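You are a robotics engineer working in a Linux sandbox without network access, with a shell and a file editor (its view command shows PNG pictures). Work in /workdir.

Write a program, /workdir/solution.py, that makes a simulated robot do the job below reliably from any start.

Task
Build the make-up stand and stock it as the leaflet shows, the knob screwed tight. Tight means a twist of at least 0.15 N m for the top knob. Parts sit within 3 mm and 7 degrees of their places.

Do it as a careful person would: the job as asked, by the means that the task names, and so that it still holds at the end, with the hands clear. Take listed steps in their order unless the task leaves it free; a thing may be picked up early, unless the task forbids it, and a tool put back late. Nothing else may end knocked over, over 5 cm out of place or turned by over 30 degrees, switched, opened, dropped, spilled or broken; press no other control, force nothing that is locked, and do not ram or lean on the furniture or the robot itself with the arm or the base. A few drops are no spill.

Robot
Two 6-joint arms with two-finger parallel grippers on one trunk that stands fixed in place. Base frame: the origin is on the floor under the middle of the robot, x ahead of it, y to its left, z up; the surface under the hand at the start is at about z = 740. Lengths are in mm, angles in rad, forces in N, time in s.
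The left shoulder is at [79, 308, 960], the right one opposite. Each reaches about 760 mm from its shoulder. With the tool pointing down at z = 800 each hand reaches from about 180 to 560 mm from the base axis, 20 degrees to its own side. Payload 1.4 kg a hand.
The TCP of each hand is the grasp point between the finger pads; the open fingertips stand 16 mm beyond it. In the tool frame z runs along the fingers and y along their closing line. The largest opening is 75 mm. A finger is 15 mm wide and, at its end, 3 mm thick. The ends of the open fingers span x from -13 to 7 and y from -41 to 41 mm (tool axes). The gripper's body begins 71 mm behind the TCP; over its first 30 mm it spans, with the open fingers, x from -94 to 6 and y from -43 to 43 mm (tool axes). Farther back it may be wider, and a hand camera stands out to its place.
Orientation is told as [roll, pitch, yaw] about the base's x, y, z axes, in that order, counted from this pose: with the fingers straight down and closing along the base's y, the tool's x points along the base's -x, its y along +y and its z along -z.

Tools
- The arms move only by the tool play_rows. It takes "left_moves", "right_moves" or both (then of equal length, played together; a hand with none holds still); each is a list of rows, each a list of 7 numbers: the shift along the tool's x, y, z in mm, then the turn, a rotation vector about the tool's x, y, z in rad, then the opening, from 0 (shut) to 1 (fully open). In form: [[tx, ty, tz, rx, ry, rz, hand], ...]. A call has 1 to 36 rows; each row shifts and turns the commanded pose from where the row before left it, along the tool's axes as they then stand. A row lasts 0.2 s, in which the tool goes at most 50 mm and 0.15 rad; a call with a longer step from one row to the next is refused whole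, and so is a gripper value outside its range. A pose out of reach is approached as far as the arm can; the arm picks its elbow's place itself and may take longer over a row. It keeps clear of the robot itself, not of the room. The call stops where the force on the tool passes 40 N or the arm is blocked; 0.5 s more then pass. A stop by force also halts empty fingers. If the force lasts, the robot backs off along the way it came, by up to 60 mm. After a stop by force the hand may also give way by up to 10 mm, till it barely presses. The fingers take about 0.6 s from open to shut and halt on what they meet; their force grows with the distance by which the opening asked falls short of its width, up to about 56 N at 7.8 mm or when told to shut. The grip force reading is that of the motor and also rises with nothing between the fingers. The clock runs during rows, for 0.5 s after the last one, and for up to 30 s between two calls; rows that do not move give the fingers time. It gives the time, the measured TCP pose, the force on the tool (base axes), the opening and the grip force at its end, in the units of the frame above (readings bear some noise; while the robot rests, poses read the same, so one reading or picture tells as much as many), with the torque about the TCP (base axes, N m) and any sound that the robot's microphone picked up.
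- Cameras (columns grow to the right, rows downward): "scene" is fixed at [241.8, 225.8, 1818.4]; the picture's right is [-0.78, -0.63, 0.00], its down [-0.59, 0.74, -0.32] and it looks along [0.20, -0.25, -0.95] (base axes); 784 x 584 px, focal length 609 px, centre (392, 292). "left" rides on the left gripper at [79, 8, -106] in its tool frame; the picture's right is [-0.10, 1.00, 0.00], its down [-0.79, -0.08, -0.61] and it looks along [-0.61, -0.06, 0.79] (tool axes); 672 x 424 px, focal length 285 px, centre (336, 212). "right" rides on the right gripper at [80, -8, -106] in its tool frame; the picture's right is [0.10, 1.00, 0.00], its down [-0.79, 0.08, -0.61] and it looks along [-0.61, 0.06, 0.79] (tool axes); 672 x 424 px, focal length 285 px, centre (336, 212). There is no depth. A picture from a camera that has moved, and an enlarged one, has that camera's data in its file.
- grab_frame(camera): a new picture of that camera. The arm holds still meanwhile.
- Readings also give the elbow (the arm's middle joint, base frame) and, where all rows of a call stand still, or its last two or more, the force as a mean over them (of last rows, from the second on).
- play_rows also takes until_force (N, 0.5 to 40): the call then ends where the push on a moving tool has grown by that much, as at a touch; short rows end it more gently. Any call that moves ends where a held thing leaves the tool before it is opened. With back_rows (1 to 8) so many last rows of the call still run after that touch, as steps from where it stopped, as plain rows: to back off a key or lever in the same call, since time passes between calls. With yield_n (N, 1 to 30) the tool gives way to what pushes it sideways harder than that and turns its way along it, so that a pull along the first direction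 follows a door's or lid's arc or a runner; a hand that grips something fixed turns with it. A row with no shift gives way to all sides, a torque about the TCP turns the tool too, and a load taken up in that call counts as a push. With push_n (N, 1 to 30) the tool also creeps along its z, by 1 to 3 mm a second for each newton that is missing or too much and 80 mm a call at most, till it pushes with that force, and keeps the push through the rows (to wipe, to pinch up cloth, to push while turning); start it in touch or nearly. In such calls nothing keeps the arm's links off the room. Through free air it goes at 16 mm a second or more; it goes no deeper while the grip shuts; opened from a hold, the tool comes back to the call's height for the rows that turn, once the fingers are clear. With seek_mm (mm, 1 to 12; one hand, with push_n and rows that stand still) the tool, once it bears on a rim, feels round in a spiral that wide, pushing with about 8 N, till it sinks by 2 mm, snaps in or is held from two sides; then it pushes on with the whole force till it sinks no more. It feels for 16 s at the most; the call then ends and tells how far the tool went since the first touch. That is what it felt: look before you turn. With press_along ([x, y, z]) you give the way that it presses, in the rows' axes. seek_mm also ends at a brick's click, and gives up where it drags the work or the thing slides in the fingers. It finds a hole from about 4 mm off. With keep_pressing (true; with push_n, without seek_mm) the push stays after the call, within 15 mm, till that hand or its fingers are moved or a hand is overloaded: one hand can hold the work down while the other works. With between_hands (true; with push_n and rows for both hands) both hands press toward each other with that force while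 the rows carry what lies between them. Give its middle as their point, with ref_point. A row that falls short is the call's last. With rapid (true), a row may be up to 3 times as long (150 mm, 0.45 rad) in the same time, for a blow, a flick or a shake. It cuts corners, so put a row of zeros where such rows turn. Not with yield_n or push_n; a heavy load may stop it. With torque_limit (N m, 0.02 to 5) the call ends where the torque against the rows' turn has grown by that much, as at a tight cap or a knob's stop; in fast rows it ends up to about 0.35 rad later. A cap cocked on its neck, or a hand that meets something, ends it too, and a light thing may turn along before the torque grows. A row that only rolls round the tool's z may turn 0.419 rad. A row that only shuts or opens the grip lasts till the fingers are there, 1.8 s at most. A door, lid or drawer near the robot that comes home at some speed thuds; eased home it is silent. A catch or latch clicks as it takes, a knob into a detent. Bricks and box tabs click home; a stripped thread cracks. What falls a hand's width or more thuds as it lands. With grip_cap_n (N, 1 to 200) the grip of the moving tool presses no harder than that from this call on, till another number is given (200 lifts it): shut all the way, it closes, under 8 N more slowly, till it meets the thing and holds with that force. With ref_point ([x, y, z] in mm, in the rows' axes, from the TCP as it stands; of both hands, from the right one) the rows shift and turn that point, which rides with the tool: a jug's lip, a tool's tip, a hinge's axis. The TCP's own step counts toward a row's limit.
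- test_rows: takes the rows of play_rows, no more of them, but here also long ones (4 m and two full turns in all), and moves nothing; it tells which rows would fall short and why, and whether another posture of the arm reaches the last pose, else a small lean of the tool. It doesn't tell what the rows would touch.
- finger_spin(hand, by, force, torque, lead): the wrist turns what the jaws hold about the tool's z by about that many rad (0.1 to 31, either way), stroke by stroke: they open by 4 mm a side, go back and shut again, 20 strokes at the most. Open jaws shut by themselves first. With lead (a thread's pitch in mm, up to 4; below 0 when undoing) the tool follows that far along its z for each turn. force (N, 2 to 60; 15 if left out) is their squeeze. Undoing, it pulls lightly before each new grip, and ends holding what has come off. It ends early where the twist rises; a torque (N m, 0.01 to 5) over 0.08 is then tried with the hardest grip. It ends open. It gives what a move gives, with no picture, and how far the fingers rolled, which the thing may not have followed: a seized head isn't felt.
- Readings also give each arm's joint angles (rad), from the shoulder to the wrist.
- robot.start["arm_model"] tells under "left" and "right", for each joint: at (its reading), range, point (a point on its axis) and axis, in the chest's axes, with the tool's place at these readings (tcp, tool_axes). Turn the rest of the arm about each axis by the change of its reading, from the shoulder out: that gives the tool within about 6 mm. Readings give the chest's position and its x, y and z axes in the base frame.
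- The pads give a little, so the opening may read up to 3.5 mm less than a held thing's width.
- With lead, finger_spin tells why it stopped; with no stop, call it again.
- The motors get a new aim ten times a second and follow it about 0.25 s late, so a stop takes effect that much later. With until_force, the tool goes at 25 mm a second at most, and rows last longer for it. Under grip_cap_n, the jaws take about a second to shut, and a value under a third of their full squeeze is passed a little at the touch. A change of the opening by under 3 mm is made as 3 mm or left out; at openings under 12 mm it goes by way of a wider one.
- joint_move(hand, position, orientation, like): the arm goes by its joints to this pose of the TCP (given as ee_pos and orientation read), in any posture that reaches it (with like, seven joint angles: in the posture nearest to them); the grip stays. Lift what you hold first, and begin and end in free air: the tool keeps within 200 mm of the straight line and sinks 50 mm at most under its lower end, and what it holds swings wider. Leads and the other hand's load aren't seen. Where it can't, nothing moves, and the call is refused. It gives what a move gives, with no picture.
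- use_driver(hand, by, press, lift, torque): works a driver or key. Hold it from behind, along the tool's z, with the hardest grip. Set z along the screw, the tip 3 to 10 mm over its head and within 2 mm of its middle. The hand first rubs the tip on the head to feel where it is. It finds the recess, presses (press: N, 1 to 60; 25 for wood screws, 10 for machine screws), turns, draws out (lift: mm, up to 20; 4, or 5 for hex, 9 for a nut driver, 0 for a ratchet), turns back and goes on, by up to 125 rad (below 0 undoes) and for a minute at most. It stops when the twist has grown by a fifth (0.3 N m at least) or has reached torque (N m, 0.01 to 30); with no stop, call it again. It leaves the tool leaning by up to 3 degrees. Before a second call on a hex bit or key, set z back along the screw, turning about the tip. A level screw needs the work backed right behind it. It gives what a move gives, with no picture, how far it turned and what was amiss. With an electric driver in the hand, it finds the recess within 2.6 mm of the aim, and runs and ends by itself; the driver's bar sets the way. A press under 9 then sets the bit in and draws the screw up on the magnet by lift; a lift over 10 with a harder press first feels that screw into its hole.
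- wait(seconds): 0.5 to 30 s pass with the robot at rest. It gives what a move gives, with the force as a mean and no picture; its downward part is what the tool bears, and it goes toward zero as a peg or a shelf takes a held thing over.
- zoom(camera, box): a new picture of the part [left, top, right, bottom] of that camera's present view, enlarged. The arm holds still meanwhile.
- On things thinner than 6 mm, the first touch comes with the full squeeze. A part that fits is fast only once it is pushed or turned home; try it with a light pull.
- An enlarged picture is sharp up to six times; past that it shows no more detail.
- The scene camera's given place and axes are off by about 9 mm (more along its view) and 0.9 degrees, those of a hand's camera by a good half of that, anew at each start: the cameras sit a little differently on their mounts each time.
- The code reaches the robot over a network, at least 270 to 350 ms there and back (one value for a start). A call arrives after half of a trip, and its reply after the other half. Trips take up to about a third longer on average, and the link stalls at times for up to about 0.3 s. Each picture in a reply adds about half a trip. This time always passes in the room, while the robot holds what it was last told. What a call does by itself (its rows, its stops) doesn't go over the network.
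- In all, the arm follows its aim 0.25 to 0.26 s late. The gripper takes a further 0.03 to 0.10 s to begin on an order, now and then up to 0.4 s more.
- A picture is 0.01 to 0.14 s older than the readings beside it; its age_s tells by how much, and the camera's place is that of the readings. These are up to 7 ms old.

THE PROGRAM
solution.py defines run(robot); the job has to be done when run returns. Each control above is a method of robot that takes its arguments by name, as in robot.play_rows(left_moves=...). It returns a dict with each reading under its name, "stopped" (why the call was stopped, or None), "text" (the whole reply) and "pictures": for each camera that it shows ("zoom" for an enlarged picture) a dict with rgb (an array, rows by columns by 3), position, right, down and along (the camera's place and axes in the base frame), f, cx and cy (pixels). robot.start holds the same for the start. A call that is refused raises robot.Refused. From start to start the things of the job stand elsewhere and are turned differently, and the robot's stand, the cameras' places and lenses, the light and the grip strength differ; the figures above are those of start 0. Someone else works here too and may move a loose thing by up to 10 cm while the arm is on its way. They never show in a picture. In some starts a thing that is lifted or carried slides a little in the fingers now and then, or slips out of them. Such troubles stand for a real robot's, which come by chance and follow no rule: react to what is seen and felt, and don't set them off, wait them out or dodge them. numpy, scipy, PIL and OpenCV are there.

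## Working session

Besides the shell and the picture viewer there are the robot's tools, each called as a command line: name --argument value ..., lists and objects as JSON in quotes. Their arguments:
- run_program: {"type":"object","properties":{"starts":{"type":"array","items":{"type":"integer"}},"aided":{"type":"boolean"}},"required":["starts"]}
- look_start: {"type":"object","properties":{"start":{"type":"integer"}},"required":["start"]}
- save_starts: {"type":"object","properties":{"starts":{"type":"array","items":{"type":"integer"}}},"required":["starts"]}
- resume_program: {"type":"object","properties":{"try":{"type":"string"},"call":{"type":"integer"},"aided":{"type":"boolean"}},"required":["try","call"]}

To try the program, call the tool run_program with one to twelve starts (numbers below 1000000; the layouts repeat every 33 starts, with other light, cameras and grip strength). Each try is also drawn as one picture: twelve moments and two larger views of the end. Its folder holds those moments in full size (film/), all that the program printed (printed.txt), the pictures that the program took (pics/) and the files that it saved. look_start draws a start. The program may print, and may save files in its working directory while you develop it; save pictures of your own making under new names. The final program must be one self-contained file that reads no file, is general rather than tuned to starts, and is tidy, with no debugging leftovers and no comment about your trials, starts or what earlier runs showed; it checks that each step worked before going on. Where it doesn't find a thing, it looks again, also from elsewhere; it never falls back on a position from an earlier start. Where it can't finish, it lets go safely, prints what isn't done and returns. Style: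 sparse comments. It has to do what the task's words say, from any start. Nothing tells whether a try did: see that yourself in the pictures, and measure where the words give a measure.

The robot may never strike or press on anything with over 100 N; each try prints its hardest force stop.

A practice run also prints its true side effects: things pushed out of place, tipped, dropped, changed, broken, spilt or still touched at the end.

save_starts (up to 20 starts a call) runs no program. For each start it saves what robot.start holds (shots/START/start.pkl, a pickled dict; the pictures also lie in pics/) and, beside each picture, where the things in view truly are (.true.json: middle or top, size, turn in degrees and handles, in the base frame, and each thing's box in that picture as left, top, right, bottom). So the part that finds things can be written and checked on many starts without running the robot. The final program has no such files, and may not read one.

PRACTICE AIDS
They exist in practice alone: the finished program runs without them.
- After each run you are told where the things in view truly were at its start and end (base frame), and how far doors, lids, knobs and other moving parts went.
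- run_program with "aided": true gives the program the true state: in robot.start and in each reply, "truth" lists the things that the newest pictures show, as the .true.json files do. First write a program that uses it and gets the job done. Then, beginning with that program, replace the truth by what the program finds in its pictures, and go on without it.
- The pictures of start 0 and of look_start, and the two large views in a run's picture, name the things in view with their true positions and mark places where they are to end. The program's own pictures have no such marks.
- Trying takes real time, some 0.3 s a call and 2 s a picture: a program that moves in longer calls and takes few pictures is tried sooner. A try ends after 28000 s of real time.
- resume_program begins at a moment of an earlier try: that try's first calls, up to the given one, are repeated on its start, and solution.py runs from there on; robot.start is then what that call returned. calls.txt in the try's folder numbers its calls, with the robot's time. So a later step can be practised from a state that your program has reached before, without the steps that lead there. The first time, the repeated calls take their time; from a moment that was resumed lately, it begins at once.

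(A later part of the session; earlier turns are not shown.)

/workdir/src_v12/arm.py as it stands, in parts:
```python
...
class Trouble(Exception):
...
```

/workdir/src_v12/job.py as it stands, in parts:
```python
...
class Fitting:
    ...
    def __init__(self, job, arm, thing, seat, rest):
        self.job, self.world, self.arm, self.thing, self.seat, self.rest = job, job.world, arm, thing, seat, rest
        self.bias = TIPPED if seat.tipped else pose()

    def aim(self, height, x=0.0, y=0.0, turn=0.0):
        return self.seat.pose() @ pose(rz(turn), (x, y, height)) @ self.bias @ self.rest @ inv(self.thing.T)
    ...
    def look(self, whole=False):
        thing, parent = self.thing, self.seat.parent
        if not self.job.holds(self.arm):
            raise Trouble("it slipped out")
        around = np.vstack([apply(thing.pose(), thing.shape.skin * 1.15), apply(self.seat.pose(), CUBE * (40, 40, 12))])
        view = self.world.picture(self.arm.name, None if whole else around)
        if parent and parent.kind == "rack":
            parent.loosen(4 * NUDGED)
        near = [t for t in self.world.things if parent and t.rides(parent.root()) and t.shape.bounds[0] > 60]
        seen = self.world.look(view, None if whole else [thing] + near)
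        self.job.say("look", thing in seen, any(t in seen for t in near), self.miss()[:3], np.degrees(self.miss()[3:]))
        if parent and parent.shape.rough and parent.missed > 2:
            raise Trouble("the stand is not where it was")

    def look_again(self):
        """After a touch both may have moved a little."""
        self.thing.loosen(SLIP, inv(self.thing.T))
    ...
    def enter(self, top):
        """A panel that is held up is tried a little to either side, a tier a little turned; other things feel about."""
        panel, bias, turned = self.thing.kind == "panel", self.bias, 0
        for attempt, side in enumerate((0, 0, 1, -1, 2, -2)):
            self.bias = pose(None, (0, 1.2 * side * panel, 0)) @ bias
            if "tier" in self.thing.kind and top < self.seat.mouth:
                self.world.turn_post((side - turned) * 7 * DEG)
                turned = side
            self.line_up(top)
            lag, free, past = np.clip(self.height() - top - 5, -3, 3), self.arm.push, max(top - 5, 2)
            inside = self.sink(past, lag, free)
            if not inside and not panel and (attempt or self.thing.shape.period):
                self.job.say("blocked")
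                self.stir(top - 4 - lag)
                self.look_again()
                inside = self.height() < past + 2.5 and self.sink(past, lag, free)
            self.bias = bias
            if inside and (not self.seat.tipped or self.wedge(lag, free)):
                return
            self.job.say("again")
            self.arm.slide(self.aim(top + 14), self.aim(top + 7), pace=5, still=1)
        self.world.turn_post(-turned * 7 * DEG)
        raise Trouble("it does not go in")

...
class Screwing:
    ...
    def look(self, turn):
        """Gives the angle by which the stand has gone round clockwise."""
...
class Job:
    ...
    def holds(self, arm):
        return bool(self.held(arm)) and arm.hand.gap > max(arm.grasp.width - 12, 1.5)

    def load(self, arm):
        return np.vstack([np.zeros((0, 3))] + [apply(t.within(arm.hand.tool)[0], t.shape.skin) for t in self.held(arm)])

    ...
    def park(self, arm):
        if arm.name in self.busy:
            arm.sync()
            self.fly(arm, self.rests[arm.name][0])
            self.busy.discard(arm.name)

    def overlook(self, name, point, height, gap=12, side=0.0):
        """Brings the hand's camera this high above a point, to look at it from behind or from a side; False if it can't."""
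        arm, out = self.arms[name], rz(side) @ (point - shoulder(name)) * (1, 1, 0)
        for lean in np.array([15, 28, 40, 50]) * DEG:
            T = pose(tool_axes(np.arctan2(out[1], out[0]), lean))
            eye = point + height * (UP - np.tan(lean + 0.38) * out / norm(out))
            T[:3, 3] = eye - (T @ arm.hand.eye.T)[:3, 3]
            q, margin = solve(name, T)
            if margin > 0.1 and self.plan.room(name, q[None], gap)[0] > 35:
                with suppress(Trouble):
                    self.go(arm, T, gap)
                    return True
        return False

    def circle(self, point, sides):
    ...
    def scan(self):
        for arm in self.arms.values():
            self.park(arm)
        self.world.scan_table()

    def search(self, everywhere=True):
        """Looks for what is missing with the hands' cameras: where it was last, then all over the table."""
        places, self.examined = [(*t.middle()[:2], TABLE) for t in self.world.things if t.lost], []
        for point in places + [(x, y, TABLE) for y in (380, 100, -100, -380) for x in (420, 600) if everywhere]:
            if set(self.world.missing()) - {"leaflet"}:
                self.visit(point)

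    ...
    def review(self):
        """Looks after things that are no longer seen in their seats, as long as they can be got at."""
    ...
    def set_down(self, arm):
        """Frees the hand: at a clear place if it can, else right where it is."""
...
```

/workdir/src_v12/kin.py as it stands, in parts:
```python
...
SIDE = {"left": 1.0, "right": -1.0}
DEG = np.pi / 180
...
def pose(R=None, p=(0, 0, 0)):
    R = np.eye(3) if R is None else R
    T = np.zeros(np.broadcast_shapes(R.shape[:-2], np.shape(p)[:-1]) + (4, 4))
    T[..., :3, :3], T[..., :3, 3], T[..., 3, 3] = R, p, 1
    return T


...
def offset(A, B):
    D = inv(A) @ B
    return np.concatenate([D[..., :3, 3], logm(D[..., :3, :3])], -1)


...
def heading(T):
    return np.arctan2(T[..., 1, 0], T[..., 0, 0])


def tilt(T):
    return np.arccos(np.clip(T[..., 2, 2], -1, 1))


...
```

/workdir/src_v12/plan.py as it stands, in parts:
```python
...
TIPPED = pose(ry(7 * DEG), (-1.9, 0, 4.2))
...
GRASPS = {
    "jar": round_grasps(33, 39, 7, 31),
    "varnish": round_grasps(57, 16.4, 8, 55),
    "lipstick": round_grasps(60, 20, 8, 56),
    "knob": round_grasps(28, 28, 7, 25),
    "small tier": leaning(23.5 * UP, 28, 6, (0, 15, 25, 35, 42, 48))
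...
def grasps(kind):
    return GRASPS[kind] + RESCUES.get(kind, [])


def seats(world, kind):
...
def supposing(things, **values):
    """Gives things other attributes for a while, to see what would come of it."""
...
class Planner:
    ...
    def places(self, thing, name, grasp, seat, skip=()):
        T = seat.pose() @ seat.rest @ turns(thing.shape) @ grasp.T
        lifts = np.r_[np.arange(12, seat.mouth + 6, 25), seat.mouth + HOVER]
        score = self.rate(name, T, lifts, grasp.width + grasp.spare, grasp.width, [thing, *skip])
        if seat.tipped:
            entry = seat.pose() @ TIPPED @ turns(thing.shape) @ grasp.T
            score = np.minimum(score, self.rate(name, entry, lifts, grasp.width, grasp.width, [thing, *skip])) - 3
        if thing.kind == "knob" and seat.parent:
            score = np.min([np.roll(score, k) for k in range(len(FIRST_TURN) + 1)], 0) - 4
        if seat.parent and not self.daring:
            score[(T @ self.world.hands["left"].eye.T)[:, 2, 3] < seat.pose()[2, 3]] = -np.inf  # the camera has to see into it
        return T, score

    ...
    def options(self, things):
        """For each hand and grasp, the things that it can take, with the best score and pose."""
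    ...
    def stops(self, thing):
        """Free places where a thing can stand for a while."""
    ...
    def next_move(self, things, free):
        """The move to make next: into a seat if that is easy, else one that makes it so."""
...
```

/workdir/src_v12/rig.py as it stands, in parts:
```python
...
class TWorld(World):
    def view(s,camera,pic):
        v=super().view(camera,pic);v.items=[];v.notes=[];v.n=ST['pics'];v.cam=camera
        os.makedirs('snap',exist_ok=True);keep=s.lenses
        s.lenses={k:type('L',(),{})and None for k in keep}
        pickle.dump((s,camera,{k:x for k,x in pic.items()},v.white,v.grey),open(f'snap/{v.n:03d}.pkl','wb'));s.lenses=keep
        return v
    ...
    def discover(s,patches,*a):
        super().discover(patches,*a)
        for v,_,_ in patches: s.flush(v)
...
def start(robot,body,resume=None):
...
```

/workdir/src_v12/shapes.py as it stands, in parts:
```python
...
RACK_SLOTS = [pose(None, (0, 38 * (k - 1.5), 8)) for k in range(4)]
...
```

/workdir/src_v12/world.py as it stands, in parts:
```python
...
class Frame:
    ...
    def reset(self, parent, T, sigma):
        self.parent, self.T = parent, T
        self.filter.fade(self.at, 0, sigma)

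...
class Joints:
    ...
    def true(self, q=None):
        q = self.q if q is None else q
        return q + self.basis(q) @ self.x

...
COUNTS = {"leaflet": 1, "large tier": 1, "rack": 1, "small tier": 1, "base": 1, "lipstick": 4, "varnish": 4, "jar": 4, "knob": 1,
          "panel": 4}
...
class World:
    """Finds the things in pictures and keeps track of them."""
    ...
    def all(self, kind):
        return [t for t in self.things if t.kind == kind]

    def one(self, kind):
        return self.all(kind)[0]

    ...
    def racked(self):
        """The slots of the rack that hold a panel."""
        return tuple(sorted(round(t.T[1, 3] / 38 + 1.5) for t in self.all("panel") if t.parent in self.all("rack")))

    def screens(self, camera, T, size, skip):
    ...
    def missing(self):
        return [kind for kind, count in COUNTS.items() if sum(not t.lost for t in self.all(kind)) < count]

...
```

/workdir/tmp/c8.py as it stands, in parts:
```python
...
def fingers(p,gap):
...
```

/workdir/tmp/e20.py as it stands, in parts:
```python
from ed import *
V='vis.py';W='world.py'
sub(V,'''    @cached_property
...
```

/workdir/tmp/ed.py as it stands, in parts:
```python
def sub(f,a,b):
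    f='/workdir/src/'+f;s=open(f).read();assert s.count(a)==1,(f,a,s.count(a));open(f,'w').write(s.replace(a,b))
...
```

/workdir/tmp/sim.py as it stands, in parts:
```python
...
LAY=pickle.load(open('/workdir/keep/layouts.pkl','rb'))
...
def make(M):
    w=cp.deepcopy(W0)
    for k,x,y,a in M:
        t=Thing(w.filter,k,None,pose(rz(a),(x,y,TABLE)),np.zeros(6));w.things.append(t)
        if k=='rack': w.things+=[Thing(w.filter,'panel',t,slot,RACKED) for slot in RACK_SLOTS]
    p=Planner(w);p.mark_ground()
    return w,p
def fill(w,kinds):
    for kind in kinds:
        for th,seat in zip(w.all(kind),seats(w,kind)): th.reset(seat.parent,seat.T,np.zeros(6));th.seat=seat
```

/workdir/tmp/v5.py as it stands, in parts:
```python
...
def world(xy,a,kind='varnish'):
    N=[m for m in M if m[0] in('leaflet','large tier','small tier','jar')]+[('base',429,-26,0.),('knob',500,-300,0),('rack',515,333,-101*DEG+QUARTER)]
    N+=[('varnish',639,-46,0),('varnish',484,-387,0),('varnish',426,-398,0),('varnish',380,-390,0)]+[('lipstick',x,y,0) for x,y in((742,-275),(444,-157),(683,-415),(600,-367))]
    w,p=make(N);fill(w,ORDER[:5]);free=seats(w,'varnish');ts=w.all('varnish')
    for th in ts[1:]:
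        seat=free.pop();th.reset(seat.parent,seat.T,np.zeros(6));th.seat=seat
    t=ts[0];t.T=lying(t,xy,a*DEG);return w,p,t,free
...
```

```bash
cd /workdir && cat tmp/sim.py; grep -n -A50 "^def fit" src/vis.py; grep -n -A22 "^def register" src/vis.py; grep -n -A14 "^def panel" src/shapes.py; grep -n -A28 "^def large_tier" src/shapes.py
```

```text
import sys;sys.path.insert(0,'/workdir/src')
from job import *
import pickle,time,copy as cp
np.set_printoptions(precision=0,suppress=True,linewidth=200)
LAY=pickle.load(open('/workdir/keep/layouts.pkl','rb'))
class R: start=pickle.load(open('/workdir/shots/0/start.pkl','rb'))
W0=World(R());W0.lenses=None;W0.robot=None
def make(M):
    w=cp.deepcopy(W0)
    for k,x,y,a in M:
        t=Thing(w.filter,k,None,pose(rz(a),(x,y,TABLE)),np.zeros(6));w.things.append(t)
        if k=='rack': w.things+=[Thing(w.filter,'panel',t,slot,RACKED) for slot in RACK_SLOTS]
    p=Planner(w);p.mark_ground()
    return w,p
def fill(w,kinds):
    for kind in kinds:
        for th,seat in zip(w.all(kind),seats(w,kind)): th.reset(seat.parent,seat.T,np.zeros(6));th.seat=seat
333:def fit(view, shape, T, prior, spread, screens=(), reaches=(5, 3, 2, 2)):
334-    """Pose of a shape (camera axes) from its edges; spread is the prior's covariance. All edges may lie a bit outward."""
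335-    W = np.zeros((7, 7))
336-    W[:6, :6], W[6, 6] = np.linalg.inv(spread), (0.25 + 0.1 * view.f / T[2, 3]) ** -2
337-    swell = 0.0
338-    for reach in reaches:
339-        E = seen_edges(view, shape, T, screens)
340-        if not len(E):
341-            return Fit(T, 0.0, 0, np.zeros((6, 6)))
342-        P, uv, n, off, w = match(view, E, T, reach, 1.0 if reach <= 4 else 1.6)
343-        goal = uv + n * off[:, None]
344-        for _ in range(3):
345-            r = ((goal - view.project(apply(T, E[:, :3]))) * n).sum(1) - swell
346-            J = np.c_[pixel_rates(view, E[:, :3], T, n), np.ones(len(E))]
347-            k = w / (1 + (r / (0.4 * reach)) ** 2) ** 2 / (0.4 * reach) ** 2
348-            H = J.T @ (J * k[:, None]) + W
349-            step = np.linalg.solve(H, J.T @ (k * r) + W @ np.r_[offset(T, prior), -swell])
350-            T, swell = nudge(T, step[:6]), swell + step[6]
351-    good = (np.abs(r) < 1.2 + 0.15 * view.f / P[:, 2]) & (w > 0.15)
352-    return Fit(T, good.mean(), len(good), (H - W)[:6, :6] - np.outer(H[6, :6], H[6, :6]) / H[6, 6])
353-
354-
355-def search(view, shape, poses, reach, screens=(), step=2.0, most=200):
356-    """Slides each pose over the picture by up to reach pixels; gives (score, pose), best first."""
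357-    s = np.arange(-np.ceil(reach / step), np.ceil(reach / step) + 1) * step
358-    shifts = np.stack(np.meshgrid(s, s), -1).reshape(-1, 2)
359-    results = []
360-    for T in poses:
361-        E = seen_edges(view, shape, T, screens)
362-        if len(E) < 8:
363-            continue
364-        E = E[np.linspace(0, len(E) - 1, min(len(E), most)).astype(int)]
365-        P, uv, n = in_picture(view, E, T)
366-        score = strength(view, E, n, uv[:, None] + shifts, max(1.0, 0.6 * step)).sum(0) / (len(E) + 6)
367-        k = score.argmax()
368-        centre = P.mean(0)
369-        moved = T.copy()
370-        moved[:3, 3] += view.ray(view.project(centre) + shifts[k]) * centre[2] - centre
371-        results.append((float(score[k]), moved))
372-    return sorted(results, key=lambda r: -r[0])
373-
374-
375-def register(view, shape, prior, spread, screens=(), grain=2.0):
376-    """Fits a shape after trying out the shifts, and the two other motions, that its spread allows."""
377-    E = seen_edges(view, shape, prior, screens)
378-    if len(E) < 10:
379-        return Fit(prior, 0.0, 0, np.zeros((6, 6)))
380-    values, axes = np.linalg.eigh(spread)
381-    L = axes * np.sqrt(np.maximum(values, 0))
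382-    _, _, n = in_picture(view, E, prior)
383-    du, dv = (pixel_rates(view, E[:, :3], prior, np.tile(e, (len(E), 1))) @ L for e in np.eye(2))
375:def register(view, shape, prior, spread, screens=(), grain=2.0):
376-    """Fits a shape after trying out the shifts, and the two other motions, that its spread allows."""
377-    E = seen_edges(view, shape, prior, screens)
378-    if len(E) < 10:
379-        return Fit(prior, 0.0, 0, np.zeros((6, 6)))
380-    values, axes = np.linalg.eigh(spread)
381-    L = axes * np.sqrt(np.maximum(values, 0))
382-    _, _, n = in_picture(view, E, prior)
383-    du, dv = (pixel_rates(view, E[:, :3], prior, np.tile(e, (len(E), 1))) @ L for e in np.eye(2))
384-    reach = 3 * max(norm(du.mean(0)), norm(dv.mean(0)))
385-    _, sizes, ways = np.linalg.svd((n[:, :1] * (du - du.mean(0)) + n[:, 1:] * (dv - dv.mean(0))) / np.sqrt(len(E)), False)
386-    counts = np.minimum((2.5 * sizes[:2] / (1.5 * grain) + 0.3).astype(int), (8, 2))
387-    starts = [prior]
388-    if reach > 4 or counts.any():
389-        grid = np.stack(np.meshgrid(*(np.arange(-k, k + 1) * 2.5 / (k + 0.5) for k in counts)), -1).reshape(-1, 2)
390-        found = search(view, shape, nudge(prior, grid @ ways[:2] @ L.T), min(reach, 120), screens, max(grain, reach / 22))
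391-        starts = [T for score, T in found[:3] if score > 0.85 * found[0][0]] or starts
392-    if shape.ridges:
393-        steps = min(int(2.5 * np.sqrt(spread[5, 5]) / 0.13 + 0.5), 6)
394-        starts = starts[0] @ pose(rz(np.arange(-steps, steps + 1) * 0.13))
395-    fits = [fit(view, shape, T, prior, spread, screens, (7, 5, 3, 2, 2) if reach > 20 else (5, 3, 2, 2)) for T in starts]
396-    return max(fits, key=lambda f: f.quality - 0.004 * surprise(offset(prior, f.T), spread))
397-
105:def panel():
106-    s = Shape("green", period=np.pi, soft=0.6)
107-    s.block(38 * UP, (34.55, 2.4, 38), 1)
108-    return s
109-
110-
111-@lru_cache
112-def edge_on(x, z, ends_only=False):
113-    """A panel seen from the corner at the signs x and z. Only its short edges tell its length; the nearest one shines."""
114-    s = panel()
115-    s.corners = s.corners[(np.abs(s.corners[:, 4]) < 0.5) & (not ends_only)]
116-    s.ink("mint")
117-    for a, b in ((x, -z), (-x, z)):
118-        s.line((34.55 * a, -2, 38 + 38 * b), (34.55 * a, 2, 38 + 38 * b), (a, 0, 0), 10, b * UP, 1)
119-    s.ink("light", -1)
7:def large_tier(detail=True):
8-    s = Shape(period=QUARTER if detail else None)
9-    s.tube(88, 0, 4)
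10-    s.cup(88, 20, 84)
11-    if not detail:
12-        return s
13-    s.rough = large_tier(False)
14-    s.box((0, 0, 10), (13, 13, 10))
15-    s.square(12.8, 20.3)
16-    s.square(6.4, 20.3, -1)
17-    for k in range(4):
18-        R = rz(k * QUARTER)
19-        s.cup(23.1, 9, 20.15, (R @ rz(np.pi / 4) @ (56, 0, 0))[:2])
20-        for a, b in ((13, 26.2), (67.7, 84)):
21-            for side in (-1, 1):
22-                s.box(R @ ((a + b) / 2, side * 4.7, 9), ((b - a) / 2, 1.8, 9), R)
23-                s.line(R @ (a, side * 6.6, 20.4), R @ (b, side * 6.6, 20.4), R[:, 1] * side, 4)
24-                s.line(R @ (a, side * 2.9, 17.9), R @ (b, side * 2.9, 17.9), -R[:, 1] * side, 4)
25-    return s
26-
27-
28-def small_tier(detail=True):
29-    s = Shape(period=QUARTER if detail else None)
30-    s.tube(73, 0, 4)
31-    s.circle(73, 4)
32-    if not detail:
33-        return s
34-    s.rough = small_tier(False)
35-    s.box((0, 0, 13), (14, 14, 13))
```

```bash
cd /workdir && cat > tmp/w3.py <<'E'
from sim import *
def panels(M):
    w,p=make(M);fill(w,['large tier']);kind='panel';free=seats(w,kind);todo=w.all(kind);oo=[]
    while todo:
        for p.daring in(0,10,20):
            m=p.next_move(todo,free) if len(oo)<14 else None
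            if m: break
        if p.daring: oo.append('!')
        if not m: oo.append('X');break
        tag=f"{m.hand[0]}{np.degrees(np.pi-tilt(m.grasp.T)):.0f}{'e' if m.grasp.width>60 else ''}:{m.score:.0f}"
        if not any(m.seat is f for f in free):
            m.thing.parent,m.thing.T=m.seat.parent,m.seat.T
            oo.append("S" if m.thing.kind=='base' else "R"+tag);continue
        th,seat=m.thing,m.seat;oo.append(tag)
        th.reset(seat.parent,seat.T,np.zeros(6));th.seat=seat;todo.remove(th);free=[f for f in free if f is not seat]
    return ' '.join(oo)
for s in (map(int,sys.argv[1:]) if sys.argv[1:] else LAY):
    if s in LAY:
        t=time.time();print(s,panels(LAY[s]),'%.0fs'%(time.time()-t),flush=True)
E
cd tmp; export OMP_NUM_THREADS=1; python -c "
import pickle;print(list(pickle.load(open('/workdir/keep/layouts.pkl','rb'))))"; (timeout 200 python w3.py $(seq 0 2 32) > a.txt &  timeout 200 python w3.py $(seq 1 2 32) > b.txt; wait); sort -n a.txt b.txt; sed -n 140,150p ../src/plan.py; sed -n 168,186p ../src/plan.py
```

```text
[0, 1, 2, 3, 4, 5, 6, 7, 8, 9, 10, 11, 12, 13, 14, 15, 16, 17, 18, 19]
0 l22:31 l22:32 S l28:29 Rl25e:37 l28:30 7s
1 l28:29 l28:30 l22:32 l22:33 5s
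2 l40:28 l28:31 S l28:29 l28:30 6s
3 l34:29 l28:32 S l28:30 Rl33e:37 S l28:32 7s
4 l28:30 S l34:28 l15:21 Rl25e:37 l28:27 10s
5 l22:31 l40:24 l34:30 Rl33e:36 S l22:32 6s
6 l15:31 l22:31 l15:32 l15:33 5s
7 l28:29 l15:29 l22:31 Rl25e:37 l28:29 5s
8 l22:31 l0:31 l15:32 l22:32 6s
9 l22:29 l22:32 S l22:31 l22:31 7s
10 l28:30 l22:32 Rl33e:36 l22:31 Rl25e:37 l0:31 7s
11 l34:24 l34:24 l22:31 l22:32 5s
12 l22:29 l22:31 S l22:31 Rl25e:37 S l22:31 8s
13 l22:31 l22:32 l15:33 l15:33 5s
14 l28:30 l28:30 l22:32 l22:33 5s
15 l34:29 l22:31 l22:32 Rl33e:37 l22:31 5s
16 l22:30 l22:31 l15:32 l15:33 5s
17 l34:25 l34:26 l22:30 l22:31 5s
18 l22:32 S l22:32 S l34:29 Rl33e:36 S l22:32 9s
19 l28:29 l28:29 l22:31 l22:32 5s


def worth_of(score):
    return score + np.where(score > EASY, 100, 50)


def pairings(worth, seat_count):
    """Each way to give the things seats, as keys of worth."""
    things = list({thing: 0 for thing, _ in worth})
    return [[pair for pair in zip(things, order) if pair in worth]
            for order in permutations(range(max(seat_count, len(things))), len(things))]

    def __init__(self, world):
        self.world, self.ground, self.failed, self.daring = world, None, [], 0

    def trunk_room(self, pts, radii):
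        """The trunk is drawn generously; when nothing else is left, daring takes some mm off it."""
        near = np.minimum(TRUNK.distance(pts.reshape(-1, 3)).reshape(pts.shape[:-1]), 700 - np.abs(pts[..., 1]))
        return (near - radii).min(-1) + self.daring

    def reach(self, name, stations):
        """Scores rows of poses by how easily the arm takes all of them."""
        q, margin = solve(name, stations)
        margin, twist = margin.min(0), (q[0, ..., 4] - QUARTER) ** 2 + 0.6 * q[0, ..., 5] ** 2
        free = self.trunk_room(apply(stations[[0, -2]], HAND_BALLS[:, :3]), HAND_BALLS[:, 3]).min(0) > 4
        return q, np.where(free & (margin > 0.025), 20 - 0.3 / np.maximum(margin, 0.025) - twist, -np.inf)

    def gaps(self, pts, radii, skip):
        """Clearance of balls, given for several postures, from the things and the table, which fingertips may graze."""
        gaps = pts[..., 2] - TABLE - np.where(radii > 0, radii, -2)
```

```bash
cd /workdir && cat > tmp/e1.py <<'E'
from ed import *
sub('world.py','''        return tuple(sorted(round(t.T[1, 3] / 38 + 1.5) for t in self.all("panel") if t.parent in self.all("rack")))
''','''        places = [t.T[1, 3] for t in self.all("panel") if t.parent in self.all("rack")]
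        return tuple(k for k, slot in enumerate(RACK_SLOTS) if any(abs(y - slot[1, 3]) < 19 for y in places))
''')
sub('plan.py','''            score[(T @ self.world.hands["left"].eye.T)[:, 2, 3] < seat.pose()[2, 3]] = -np.inf  # the camera has to see into it
''','''            # The camera has to see into the seat, and onto the top of a panel to tell how that sits in the fingers.
            score[(T @ self.world.hands["left"].eye.T)[:, 2, 3] < seat.pose()[2, 3] + 82 * seat.tipped] = -np.inf
''')
sub('job.py','''        self.bias = TIPPED if seat.tipped else pose()

''','''        self.bias, self.origin = TIPPED if seat.tipped else pose(), None

''')
sub('job.py','''            raise Trouble("the stand is not where it was")
''','''            raise Trouble("the stand is not where it was")
        if self.seat.tipped and self.origin is not None and offset(self.origin, self.seat.pose())[0] < -15:
            raise Trouble("it pushes the stand away")
''')
sub('job.py','''        panel, bias, turned = self.thing.kind == "panel", self.bias, 0
''','''        panel, bias, turned, self.origin = self.thing.kind == "panel", self.bias, 0, self.seat.pose()
''')
sub('job.py','''            with suppress(Trouble):
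                if self.holds(arm):
                    self.set_down(arm)
            with suppress(Trouble):
''','''            with suppress(Exception):
                if self.holds(arm):
                    self.set_down(arm)
            with suppress(Exception):
''')
sub('job.py','''        with suppress(Trouble):
            self.search(False)
        with suppress(Trouble):
            self.scan()
''','''        with suppress(Exception):
            self.search(False)
        with suppress(Exception):
            self.scan()
''')
sub('job.py','''            with suppress(Trouble):
                self.review()
''','''            with suppress(Exception):
                self.review()
''')
sub('job.py','''            with suppress(Trouble):
                self.park(arm)
''','''            with suppress(Exception):
                self.park(arm)
''')
E
python tmp/e1.py && python tmp/build.py; grep -l layouts.pkl tmp/*.py; cat tmp/lay.py; grep -n -A6 "^def offset" src/kin.py; ls shots | tr '\n' ' '; df -h /workdir | tail -1
```

```text
dups []
2662 lines; long: []
tmp/lay.py
tmp/sim.py
import sys;sys.path.insert(0,'/workdir/src')
from plan import *
import pickle,json
NM={'jar':'night cream jar','varnish':'nail varnish bottle','lipstick':'navy lipstick','panel':'divider panel'}
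out={}
for s in range(20):
    L=pickle.load(open(f'lay{s}.pkl','rb'))
    tr=sum([json.load(open(f'../shots/{s}/pics/000_{c}.true.json'))['things'] for c in('scene','left','right')],[])
    A,B=[],[]
    for k,T in L:
        c=[np.array(x['centre'][:2]) for x in tr if x['name']==NM.get(k,k)]
        if c:
            b=min(c,key=lambda p:norm(p-T[:2,3]))
            if norm(b-T[:2,3])<40 and k!='panel': A.append(complex(*T[:2,3]));B.append(complex(*b))
    A,B=np.array(A),np.array(B);m=np.linalg.lstsq(np.c_[A,np.ones(len(A))],B,rcond=None)[0]
    M=[]
    for k,T in L:
        if k=='panel': continue
        z=m[0]*complex(*T[:2,3])+m[1];M.append((k,z.real,z.imag,heading(T)+np.angle(m[0])))
    for x in tr:
        k={v:k for k,v in NM.items()}.get(x['name'],x['name'])
        if k in COUNTS and k!='panel' and all(np.hypot(m_[1]-x['centre'][0],m_[2]-x['centre'][1])>20 for m_ in M if m_[0]==k): M.append((k,*x['centre'][:2],0.))
    if s==12: M.append(('base',510,40,0.))
    out[s]=M;print(s,len(M),'%.1f'%np.abs(m[0]*A+m[1]-B).max(),end=' | ')
pickle.dump(out,open('../keep/layouts.pkl','wb'))
65:def offset(A, B):
66-    D = inv(A) @ B
67-    return np.concatenate([D[..., :3, 3], logm(D[..., :3, :3])], -1)
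68-
69-
70-def adjoint(T):
71-    """Turns a twist in T's own axes into the same motion in its parent's."""
0 1 10 11 12 13 14 15 16 17 18 19 2 20 22 27 3 4 5 6 7 71 8 9 /dev/vda        252G   19G   63G  23% /
```

save_starts --starts '[20,21,22,23,24,25,26,27,28,29,30,31,32]'

```text
shots/20: start.pkl, pics/000_scene.true.json, pics/000_right.true.json, pics/000_left.true.json
shots/21: start.pkl, pics/000_scene.true.json, pics/000_right.true.json, pics/000_left.true.json
shots/22: start.pkl, pics/000_scene.true.json, pics/000_right.true.json, pics/000_left.true.json
shots/23: start.pkl, pics/000_scene.true.json, pics/000_right.true.json, pics/000_left.true.json
shots/24: start.pkl, pics/000_scene.true.json, pics/000_right.true.json, pics/000_left.true.json
shots/25: start.pkl, pics/000_scene.true.json, pics/000_right.true.json, pics/000_left.true.json
shots/26: start.pkl, pics/000_scene.true.json, pics/000_right.true.json, pics/000_left.true.json
shots/27: start.pkl, pics/000_scene.true.json, pics/000_right.true.json, pics/000_left.true.json
shots/28: start.pkl, pics/000_scene.true.json, pics/000_right.true.json, pics/000_left.true.json
shots/29: start.pkl, pics/000_scene.true.json, pics/000_right.true.json, pics/000_left.true.json
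shots/30: start.pkl, pics/000_scene.true.json, pics/000_right.true.json, pics/000_left.true.json
shots/31: start.pkl, pics/000_scene.true.json, pics/000_right.true.json, pics/000_left.true.json
shots/32: start.pkl, pics/000_scene.true.json, pics/000_right.true.json, pics/000_left.true.json
```

```bash
cd /workdir && python - <<'E'
import json
for s in (20,32):
    tr=sum([json.load(open(f'shots/{s}/pics/000_{c}.true.json'))['things'] for c in('scene','left','right')],[])
    seen=set()
    for x in tr:
        k=(x['name'],tuple(x['centre']))
        if k not in seen and not any(w in x['name'] for w in('jar','varn','lip')): seen.add(k);print(s,{a:b for a,b in x.items() if a!='box'})
E
cat tmp/g3.py
```

```text
20 {'name': 'large tier', 'centre': [527.0, 135.0, 750.0], 'size': [176.0, 176.0, 20.0], 'yaw': -91.0, 'tilt': 0, 'foot_top_z': [740.0, 760.0]}
20 {'name': 'small tier', 'centre': [459.0, -258.0, 753.0], 'size': [146.0, 146.0, 26.0], 'yaw': 106.0, 'tilt': 0, 'foot_top_z': [740.0, 766.0]}
20 {'name': 'divider panel', 'centre': [383.0, 306.0, 786.0], 'size': [69.0, 5.0, 76.0], 'yaw': -95.0, 'tilt': 0, 'foot_top_z': [748.0, 824.0]}
20 {'name': 'divider panel', 'centre': [421.0, 303.0, 786.0], 'size': [69.0, 5.0, 76.0], 'yaw': -95.0, 'tilt': 0, 'foot_top_z': [748.0, 824.0]}
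20 {'name': 'divider panel', 'centre': [459.0, 300.0, 786.0], 'size': [69.0, 5.0, 76.0], 'yaw': -95.0, 'tilt': 0, 'foot_top_z': [748.0, 824.0]}
20 {'name': 'divider panel', 'centre': [497.0, 296.0, 786.0], 'size': [69.0, 5.0, 76.0], 'yaw': -95.0, 'tilt': 0, 'foot_top_z': [748.0, 824.0]}
32 {'name': 'large tier', 'centre': [459.0, 99.0, 750.0], 'size': [176.0, 176.0, 20.0], 'yaw': 97.0, 'tilt': 0, 'foot_top_z': [740.0, 760.0]}
32 {'name': 'small tier', 'centre': [415.0, -273.0, 753.0], 'size': [146.0, 146.0, 26.0], 'yaw': -17.0, 'tilt': 0, 'foot_top_z': [740.0, 766.0]}
32 {'name': 'divider panel', 'centre': [314.0, 292.0, 786.0], 'size': [69.0, 5.0, 76.0], 'yaw': -73.0, 'tilt': 0, 'foot_top_z': [748.0, 824.0]}
32 {'name': 'divider panel', 'centre': [350.0, 303.0, 786.0], 'size': [69.0, 5.0, 76.0], 'yaw': -73.0, 'tilt': 0, 'foot_top_z': [748.0, 824.0]}
32 {'name': 'divider panel', 'centre': [387.0, 314.0, 786.0], 'size': [69.0, 5.0, 76.0], 'yaw': -73.0, 'tilt': 0, 'foot_top_z': [748.0, 824.0]}
32 {'name': 'divider panel', 'centre': [423.0, 325.0, 786.0], 'size': [69.0, 5.0, 76.0], 'yaw': -73.0, 'tilt': 0, 'foot_top_z': [748.0, 824.0]}
import sys;sys.path.insert(0,'/workdir/src');sys.path.insert(0,'/workdir/tmp')
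from world import *
import pickle,json,time
from draw import overlay
from mont import montage
np.set_printoptions(precision=1,suppress=True,linewidth=170)
NM={'jar':'night cream jar','varnish':'nail varnish bottle','lipstick':'navy lipstick','panel':'divider panel'}
class R: pass
class W(World):
    def trace(s,view,thing,shape,T,S,f,screens):
        view.items=getattr(view,'items',[])+[(shape,f.T,screens)]
        if f.count>=15: s.log.append(f"{thing.kind[:3]}:{f.quality:.2f}/{f.count}/{surprise(offset(T,f.T),S):.0f}")
ims=[];V=len(sys.argv)<6
for s in map(int,sys.argv[1:]):
    r=R();r.start=pickle.load(open(f'../shots/{s}/start.pkl','rb'));t=time.time();w=W(r);w.log=[]
    tr=sum([json.load(open(f'../shots/{s}/pics/000_{c}.true.json'))['things'] for c in('scene','left','right')],[])
    for c in('scene','left','right'):
        v=w.view(c,r.start['pictures'][c]);w.log=[];seen=w.look(v)
        if V: print(c,len(seen),' '.join(w.log))
        if c=='scene' or len(seen)>2: w.discover(v)
        im=overlay(v,getattr(v,'items',[]));im[v.mask>0]//=2
        ims.append(im if c!='scene' else cv2.resize(im,None,fx=.73,fy=.73))
    E=[];bad=[]
    for th in w.things:
        tt=[np.array(x['centre'][:2])-th.middle()[:2] for x in tr if x['name']==NM.get(th.kind,th.kind)]
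        if tt:
            e=min(tt,key=norm)
            if norm(e)<35:E.append(e)
            else: bad.append(th.kind)
    E=np.array(E)
    print('start',s,'%.0fs'%(time.time()-t),'missing',w.missing(),'unmatched',bad,'err',E.mean(0),E.std(0),[np.degrees(h.joints.x[:6]) for h in w.hands.values()] if V else '')
    pickle.dump([(t.kind,t.pose()) for t in w.things],open(f'lay{s}.pkl','wb'))
if V: montage(ims,'a.png',3)
```

```bash
cd /workdir/tmp && cat > w4.py <<'E'
from sim import *
import json
NM={'night cream jar':'jar','nail varnish bottle':'varnish','navy lipstick':'lipstick'}
class R2: pass
out={}
for s in map(int,sys.argv[2:]):
    r=R2();r.start=pickle.load(open(f'../shots/{s}/start.pkl','rb'));w=World(r)
    for c in('scene','left','right'):
        v=w.view(c,r.start['pictures'][c]);w.look(v)
        w.discover([(v,(210,-620),(850,620))],['leaflet','large tier','small tier','base'])
    tr=sum([json.load(open(f'../shots/{s}/pics/000_{c}.true.json'))['things'] for c in('scene','left','right')],[])
    tr=list({(x['name'],tuple(x['centre'])):x for x in tr}.values());M=[]
    P=[x for x in tr if x['name']=='divider panel']
    d=np.mean([np.array(x['centre'][:2])-w.one(x['name']).T[:2,3] for x in tr if 'tier' in x['name'] and w.all(x['name'])] or [np.zeros(2)],0)
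    if len(P)<4 or not w.all('base'): print(s,'skip',len(P),w.missing());continue
    for k in('leaflet','base'):
        M+=[(k,*(t.T[:2,3]+d),heading(t.T)) for t in w.all(k)]
    M.append(('rack',*np.mean([x['centre'][:2] for x in P],0),P[0]['yaw']*DEG))
    for x in tr:
        k=NM.get(x['name'],x['name'])
        if k in COUNTS and k not in('leaflet','base','rack'): M.append((k,*x['centre'][:2],x['yaw']*DEG))
    out[s]=M
pickle.dump(out,open(sys.argv[1],'wb'))
E
export OMP_NUM_THREADS=1; (python w4.py la.pkl 20 21 22 23 24 25 26 & python w4.py lb.pkl 27 28 29 30 31 32; wait); python - <<'E'
import pickle
L=pickle.load(open('../keep/layouts.pkl','rb'))
for f in('la.pkl','lb.pkl'): L.update(pickle.load(open(f,'rb')))
pickle.dump(L,open('../keep/layouts.pkl','wb'));print(list(L))
E
(timeout 250 python w3.py $(seq 0 2 32) > a2.txt &  timeout 250 python w3.py $(seq 1 2 32) > b2.txt; wait); sort -n a2.txt b2.txt
```

```text
[0, 1, 2, 3, 4, 5, 6, 7, 8, 9, 10, 11, 12, 13, 14, 15, 16, 17, 18, 19, 20, 21, 22, 23, 24, 25, 26, 27, 28, 29, 30, 31, 32]
0 l22:31 l22:32 S l28:29 Rl25e:37 l28:30 7s
1 l28:29 l28:30 l22:32 l22:33 5s
2 l40:28 l28:31 S l28:29 l28:30 5s
3 l34:29 l28:32 S l28:30 Rl33e:37 S l28:32 6s
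4 l28:30 S l34:28 l15:21 Rl25e:37 l28:27 10s
5 l22:31 l40:24 l34:30 Rl33e:36 S l22:32 6s
6 l15:31 l22:31 l15:32 l15:33 6s
7 l28:29 l15:29 l22:31 Rl25e:37 l28:29 5s
8 l22:31 l0:31 l15:32 l22:32 6s
9 l22:29 l22:32 S l22:31 l22:31 7s
10 l28:30 l22:32 Rl33e:36 l22:31 Rl25e:37 l0:31 7s
11 l34:24 l34:24 l22:31 l22:32 5s
12 l22:29 l22:31 S l22:31 Rl25e:37 S l22:31 7s
13 l22:31 l22:32 l15:33 l15:33 5s
14 l28:30 l28:30 l22:32 l22:33 6s
15 l34:29 l22:31 l22:32 Rl33e:37 l22:31 5s
16 l22:30 l22:31 l15:32 l15:33 6s
17 l34:25 l34:26 l22:30 l22:31 5s
18 l22:32 S l22:32 S l34:29 Rl33e:36 S l22:32 11s
19 l28:29 l28:29 l22:31 l22:32 6s
20 l22:30 l22:32 S l22:30 l34:24 7s
21 l22:29 l28:30 l15:31 l0:31 6s
22 l22:32 S l22:31 S l40:23 Rl33e:37 S l22:32 11s
23 l40:29 l34:31 S l34:27 l22:32 6s
24 l22:31 l22:32 l15:32 l15:33 5s
25 l22:30 l15:30 l22:31 l15:32 5s
26 l34:24 l34:25 l22:31 l22:32 5s
27 l28:31 S l34:28 l28:29 l22:32 8s
28 l34:28 l28:30 S l22:29 ! X 10s
29 l22:32 l22:33 l15:33 l15:34 6s
30 l15:32 l22:33 l0:33 l22:33 7s
31 l22:31 l15:32 l22:32 l22:33 5s
32 l22:31 l22:32 S l22:31 l22:32 8s
```

```bash
cd /workdir/tmp && export OMP_NUM_THREADS=1; sed 's#/workdir/src#/workdir/src_v12#' sim.py > simold.py; sed 's/from sim import/from simold import/' w3.py > w3old.py; python w3old.py 28 20 32; cat > w5.py <<'E'
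from sim import *
M=LAY[28];print([(k[:3],round(x),round(y),round(np.degrees(a))) for k,x,y,a in M])
w,p=make(M);fill(w,['large tier']);free=seats(w,'panel');todo=w.all('panel')
while todo:
    p.daring=0;m=p.next_move(todo,free)
    if not m: break
    m.thing.parent,m.thing.T=m.seat.parent,m.seat.T
    print(m.thing.kind,m.hand,m.seat.pose()[:2,3],np.degrees(heading(m.seat.pose())))
    if any(m.seat is f for f in free): m.thing.seat=m.seat;todo.remove(m.thing);free=[f for f in free if f is not m.seat]
print('left',todo[0].pose()[:2,3],'seat',free[0].pose()[:2,3],np.degrees(heading(free[0].pose())))
G=grasps('panel')
def show(): print([(n[0],round(np.degrees(np.pi-tilt(G[k].T))),G[k].width,round(G[k].T[0,3]),round(t[0][1])) for (n,k),t in p.options(todo).items()])
show()
for st in p.stops(todo[0]):
    with supposing(todo,parent=st.parent,T=st.T): print('slot',st.pose()[:2,3]);show()
print([(n[0],round(np.degrees(np.pi-tilt(g.T))),g.width,round(g.T[0,3]),round(s)) for n in SIDE for g in GRASPS['panel'] for s in [p.places(todo[0],n,g,free[0])[1].max()] if s>-99])
E
python w5.py
```

```text
28 l34:28 l28:30 S l22:29 ! X 9s
20 l22:30 l22:32 S l22:30 l34:24 7s
32 l22:31 l22:32 S l22:31 l22:32 7s
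[('lea', 283, 384, 1), ('bas', 490, -100, -94), ('rac', 511, 294, -83), ('lar', 578, 126, -87), ('sma', 488, -332, -94), ('jar', 369, 227, 12), ('var', 386, -200, 154), ('lip', 390, -117, 5), ('jar', 391, 65, 8), ('var', 421, -448, -98), ('lip', 343, -253, -16), ('jar', 642, -114, -56), ('var', 369, -475, 63), ('lip', 328, -167, 13), ('jar', 340, -33, -53)]
panel left [494. -52.] 85.52518248600857
panel left [442. -96.] 175.52518248600856
base right [485. -20.] 175.5251824860086
panel left [437. -16.] 175.5251824860086
left [455. 287.] seat [481. -68.] -94.47481751399144
[]
slot [492. 292.]
[('l', 0, 5, -14, 17), ('l', 15, 5, -14, 16), ('l', 22, 5, -14, 15), ('l', 28, 5, -14, 14), ('l', 34, 5, -14, 13), ('l', 40, 5, -14, 12), ('l', 0, 5, 0, 17), ('l', 15, 5, 0, 17), ('l', 22, 5, 0, 16), ('l', 28, 5, 0, 15), ('l', 34, 5, 0, 14), ('l', 40, 5, 0, 13), ('l', 0, 5, 14, 17), ('l', 15, 5, 14, 16), ('l', 22, 5, 14, 16), ('l', 28, 5, 14, 15), ('l', 34, 5, 14, 14), ('l', 40, 5, 14, 12)]
slot [530. 296.]
[('l', 0, 5, -14, 16), ('l', 15, 5, -14, 16), ('l', 22, 5, -14, 16), ('l', 28, 5, -14, 15), ('l', 34, 5, -14, 14), ('l', 40, 5, -14, 13), ('l', 50, 5, -14, 9), ('l', 0, 5, 0, 17), ('l', 15, 5, 0, 17), ('l', 22, 5, 0, 16), ('l', 28, 5, 0, 16), ('l', 34, 5, 0, 15), ('l', 40, 5, 0, 14), ('l', 50, 5, 0, 11), ('l', 0, 5, 14, 16), ('l', 15, 5, 14, 16), ('l', 22, 5, 14, 16), ('l', 28, 5, 14, 15), ('l', 34, 5, 14, 14), ('l', 40, 5, 14, 13), ('l', 50, 5, 14, 11)]
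slot [568. 301.]
[('l', 0, 5, -14, 12), ('l', 15, 5, -14, 13), ('l', 22, 5, -14, 13), ('l', 28, 5, -14, 11), ('l', 34, 5, -14, 6), ('l', 0, 5, 0, 14), ('l', 15, 5, 0, 14), ('l', 22, 5, 0, 14), ('l', 28, 5, 0, 13), ('l', 34, 5, 0, 12), ('l', 40, 5, 0, 5), ('l', 0, 5, 14, 13), ('l', 15, 5, 14, 13), ('l', 22, 5, 14, 14), ('l', 28, 5, 14, 13), ('l', 34, 5, 14, 12), ('l', 40, 5, 14, 10), ('l', 15, 69, 0, 17), ('l', 25, 69, 0, 14)]
[('l', 40, 5, 14, 8), ('r', 0, 5, -14, 5), ('r', 15, 5, -14, 15), ('r', 22, 5, -14, 15), ('r', 28, 5, -14, 15), ('r', 34, 5, -14, 15), ('r', 40, 5, -14, 15), ('r', 15, 5, 0, 13), ('r', 22, 5, 0, 15), ('r', 28, 5, 0, 15), ('r', 34, 5, 0, 15), ('r', 40, 5, 0, 15), ('r', 22, 5, 14, 10), ('r', 28, 5, 14, 14), ('r', 34, 5, 14, 14), ('r', 40, 5, 14, 15)]
```

```bash
cd /workdir/tmp && export OMP_NUM_THREADS=1; python - <<'E'
import pickle
L=pickle.load(open('../keep/layouts.pkl','rb'))
for s in range(20,33):
    bad=[m for m in L[s] if m[0]=='leaflet' and m[1]<540]
    if bad: print(s,'leaflet dropped');L[s]=[m for m in L[s] if m not in bad]
pickle.dump(L,open('../keep/layouts.pkl','wb'))
E
cat > w6.py <<'E'
import sys
args=sys.argv[1:];sys.argv=sys.argv[:1]+['99']
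from w3 import *
for s in map(int,args):
    g=np.random.default_rng(s);M=[(k,x+g.normal(0,10),y+g.normal(0,10),a+g.uniform(0,6)) if k=='base' else (k,x+g.normal(0,6),y+g.normal(0,6),a+g.normal(0,.1)) if k=='rack' else (k,x,y,a) for k,x,y,a in LAY[s%33]]
    print(s%33,panels(M),flush=True)
E
(timeout 200 python w6.py $(seq 0 2 32) > a2.txt &  timeout 200 python w6.py $(seq 1 2 32) > b2.txt; wait); sort -n a2.txt b2.txt
```

```text
28 leaflet dropped
0 l22:32 S l34:28 l22:32 Rl25e:37 l28:29
1 l28:30 l15:30 l0:31 l22:33
2 l28:31 S l28:30 l22:31 l22:32
3 l22:32 S l22:31 Rl33e:36 S l22:32 Rl25e:37 S l28:31
4 l28:30 S l34:27 l22:32 Rl25e:37 l28:28
5 l22:30 l22:32 S l28:31 Rl33e:36 S l22:32
6 l22:31 l22:32 l15:33 l15:33
7 l0:29 l28:29 l22:32 Rl25e:37 l22:29
8 l15:30 l22:31 l0:31 l15:32
9 l22:26 l15:30 S l22:30 l22:31
10 l40:25 l28:30 l22:32 Rl33e:36 l22:30
11 l34:26 l22:33 S l22:32 l22:32
12 l22:28 l22:31 S l22:32 Rl25e:37 S l22:31
13 l22:32 l0:32 l0:33 l15:33
14 l22:32 l22:32 l22:32 l22:33
15 l28:30 l22:31 l22:31 Rl25e:37 l22:31
16 l22:29 l22:31 l15:32 l15:33
17 l22:32 S l22:31 l15:31 l22:32
18 l34:25 l22:30 l22:32 Rl33e:37 l28:29
19 l28:30 l22:30 l0:31 l22:32
20 l28:27 l34:29 l0:29 l22:32
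21 l28:30 l22:29 l0:31 l22:32
22 l22:31 l22:32 S l28:31 Rl33e:36 S l22:32
23 l28:31 S l34:26 l34:27 l22:32
24 l22:31 l22:32 l22:32 l15:33
25 l22:30 l22:30 l15:31 l15:31
26 l22:31 l22:32 S l34:27 l22:31
27 l28:31 S l34:29 l34:29 l22:32
28 l40:28 l28:32 S l34:29 l22:31
29 l22:32 l22:32 l15:34 l15:34
30 l22:32 l15:32 l22:32 l22:33
31 l15:32 l22:32 l0:33 l22:33
32 l15:32 S l28:30 l15:31 l0:31
```

```bash
cd /workdir && python tmp/build.py && rm -rf src_v13 && cp -r src src_v13 && cp solution.py tmp/built_v13.py && python -c "
import runpy;print('run' in runpy.run_path('solution.py'))" && diff tmp/built_v12.py solution.py | grep -c '^[<>]'
```

```text
dups []
2662 lines; long: []
True
24
```

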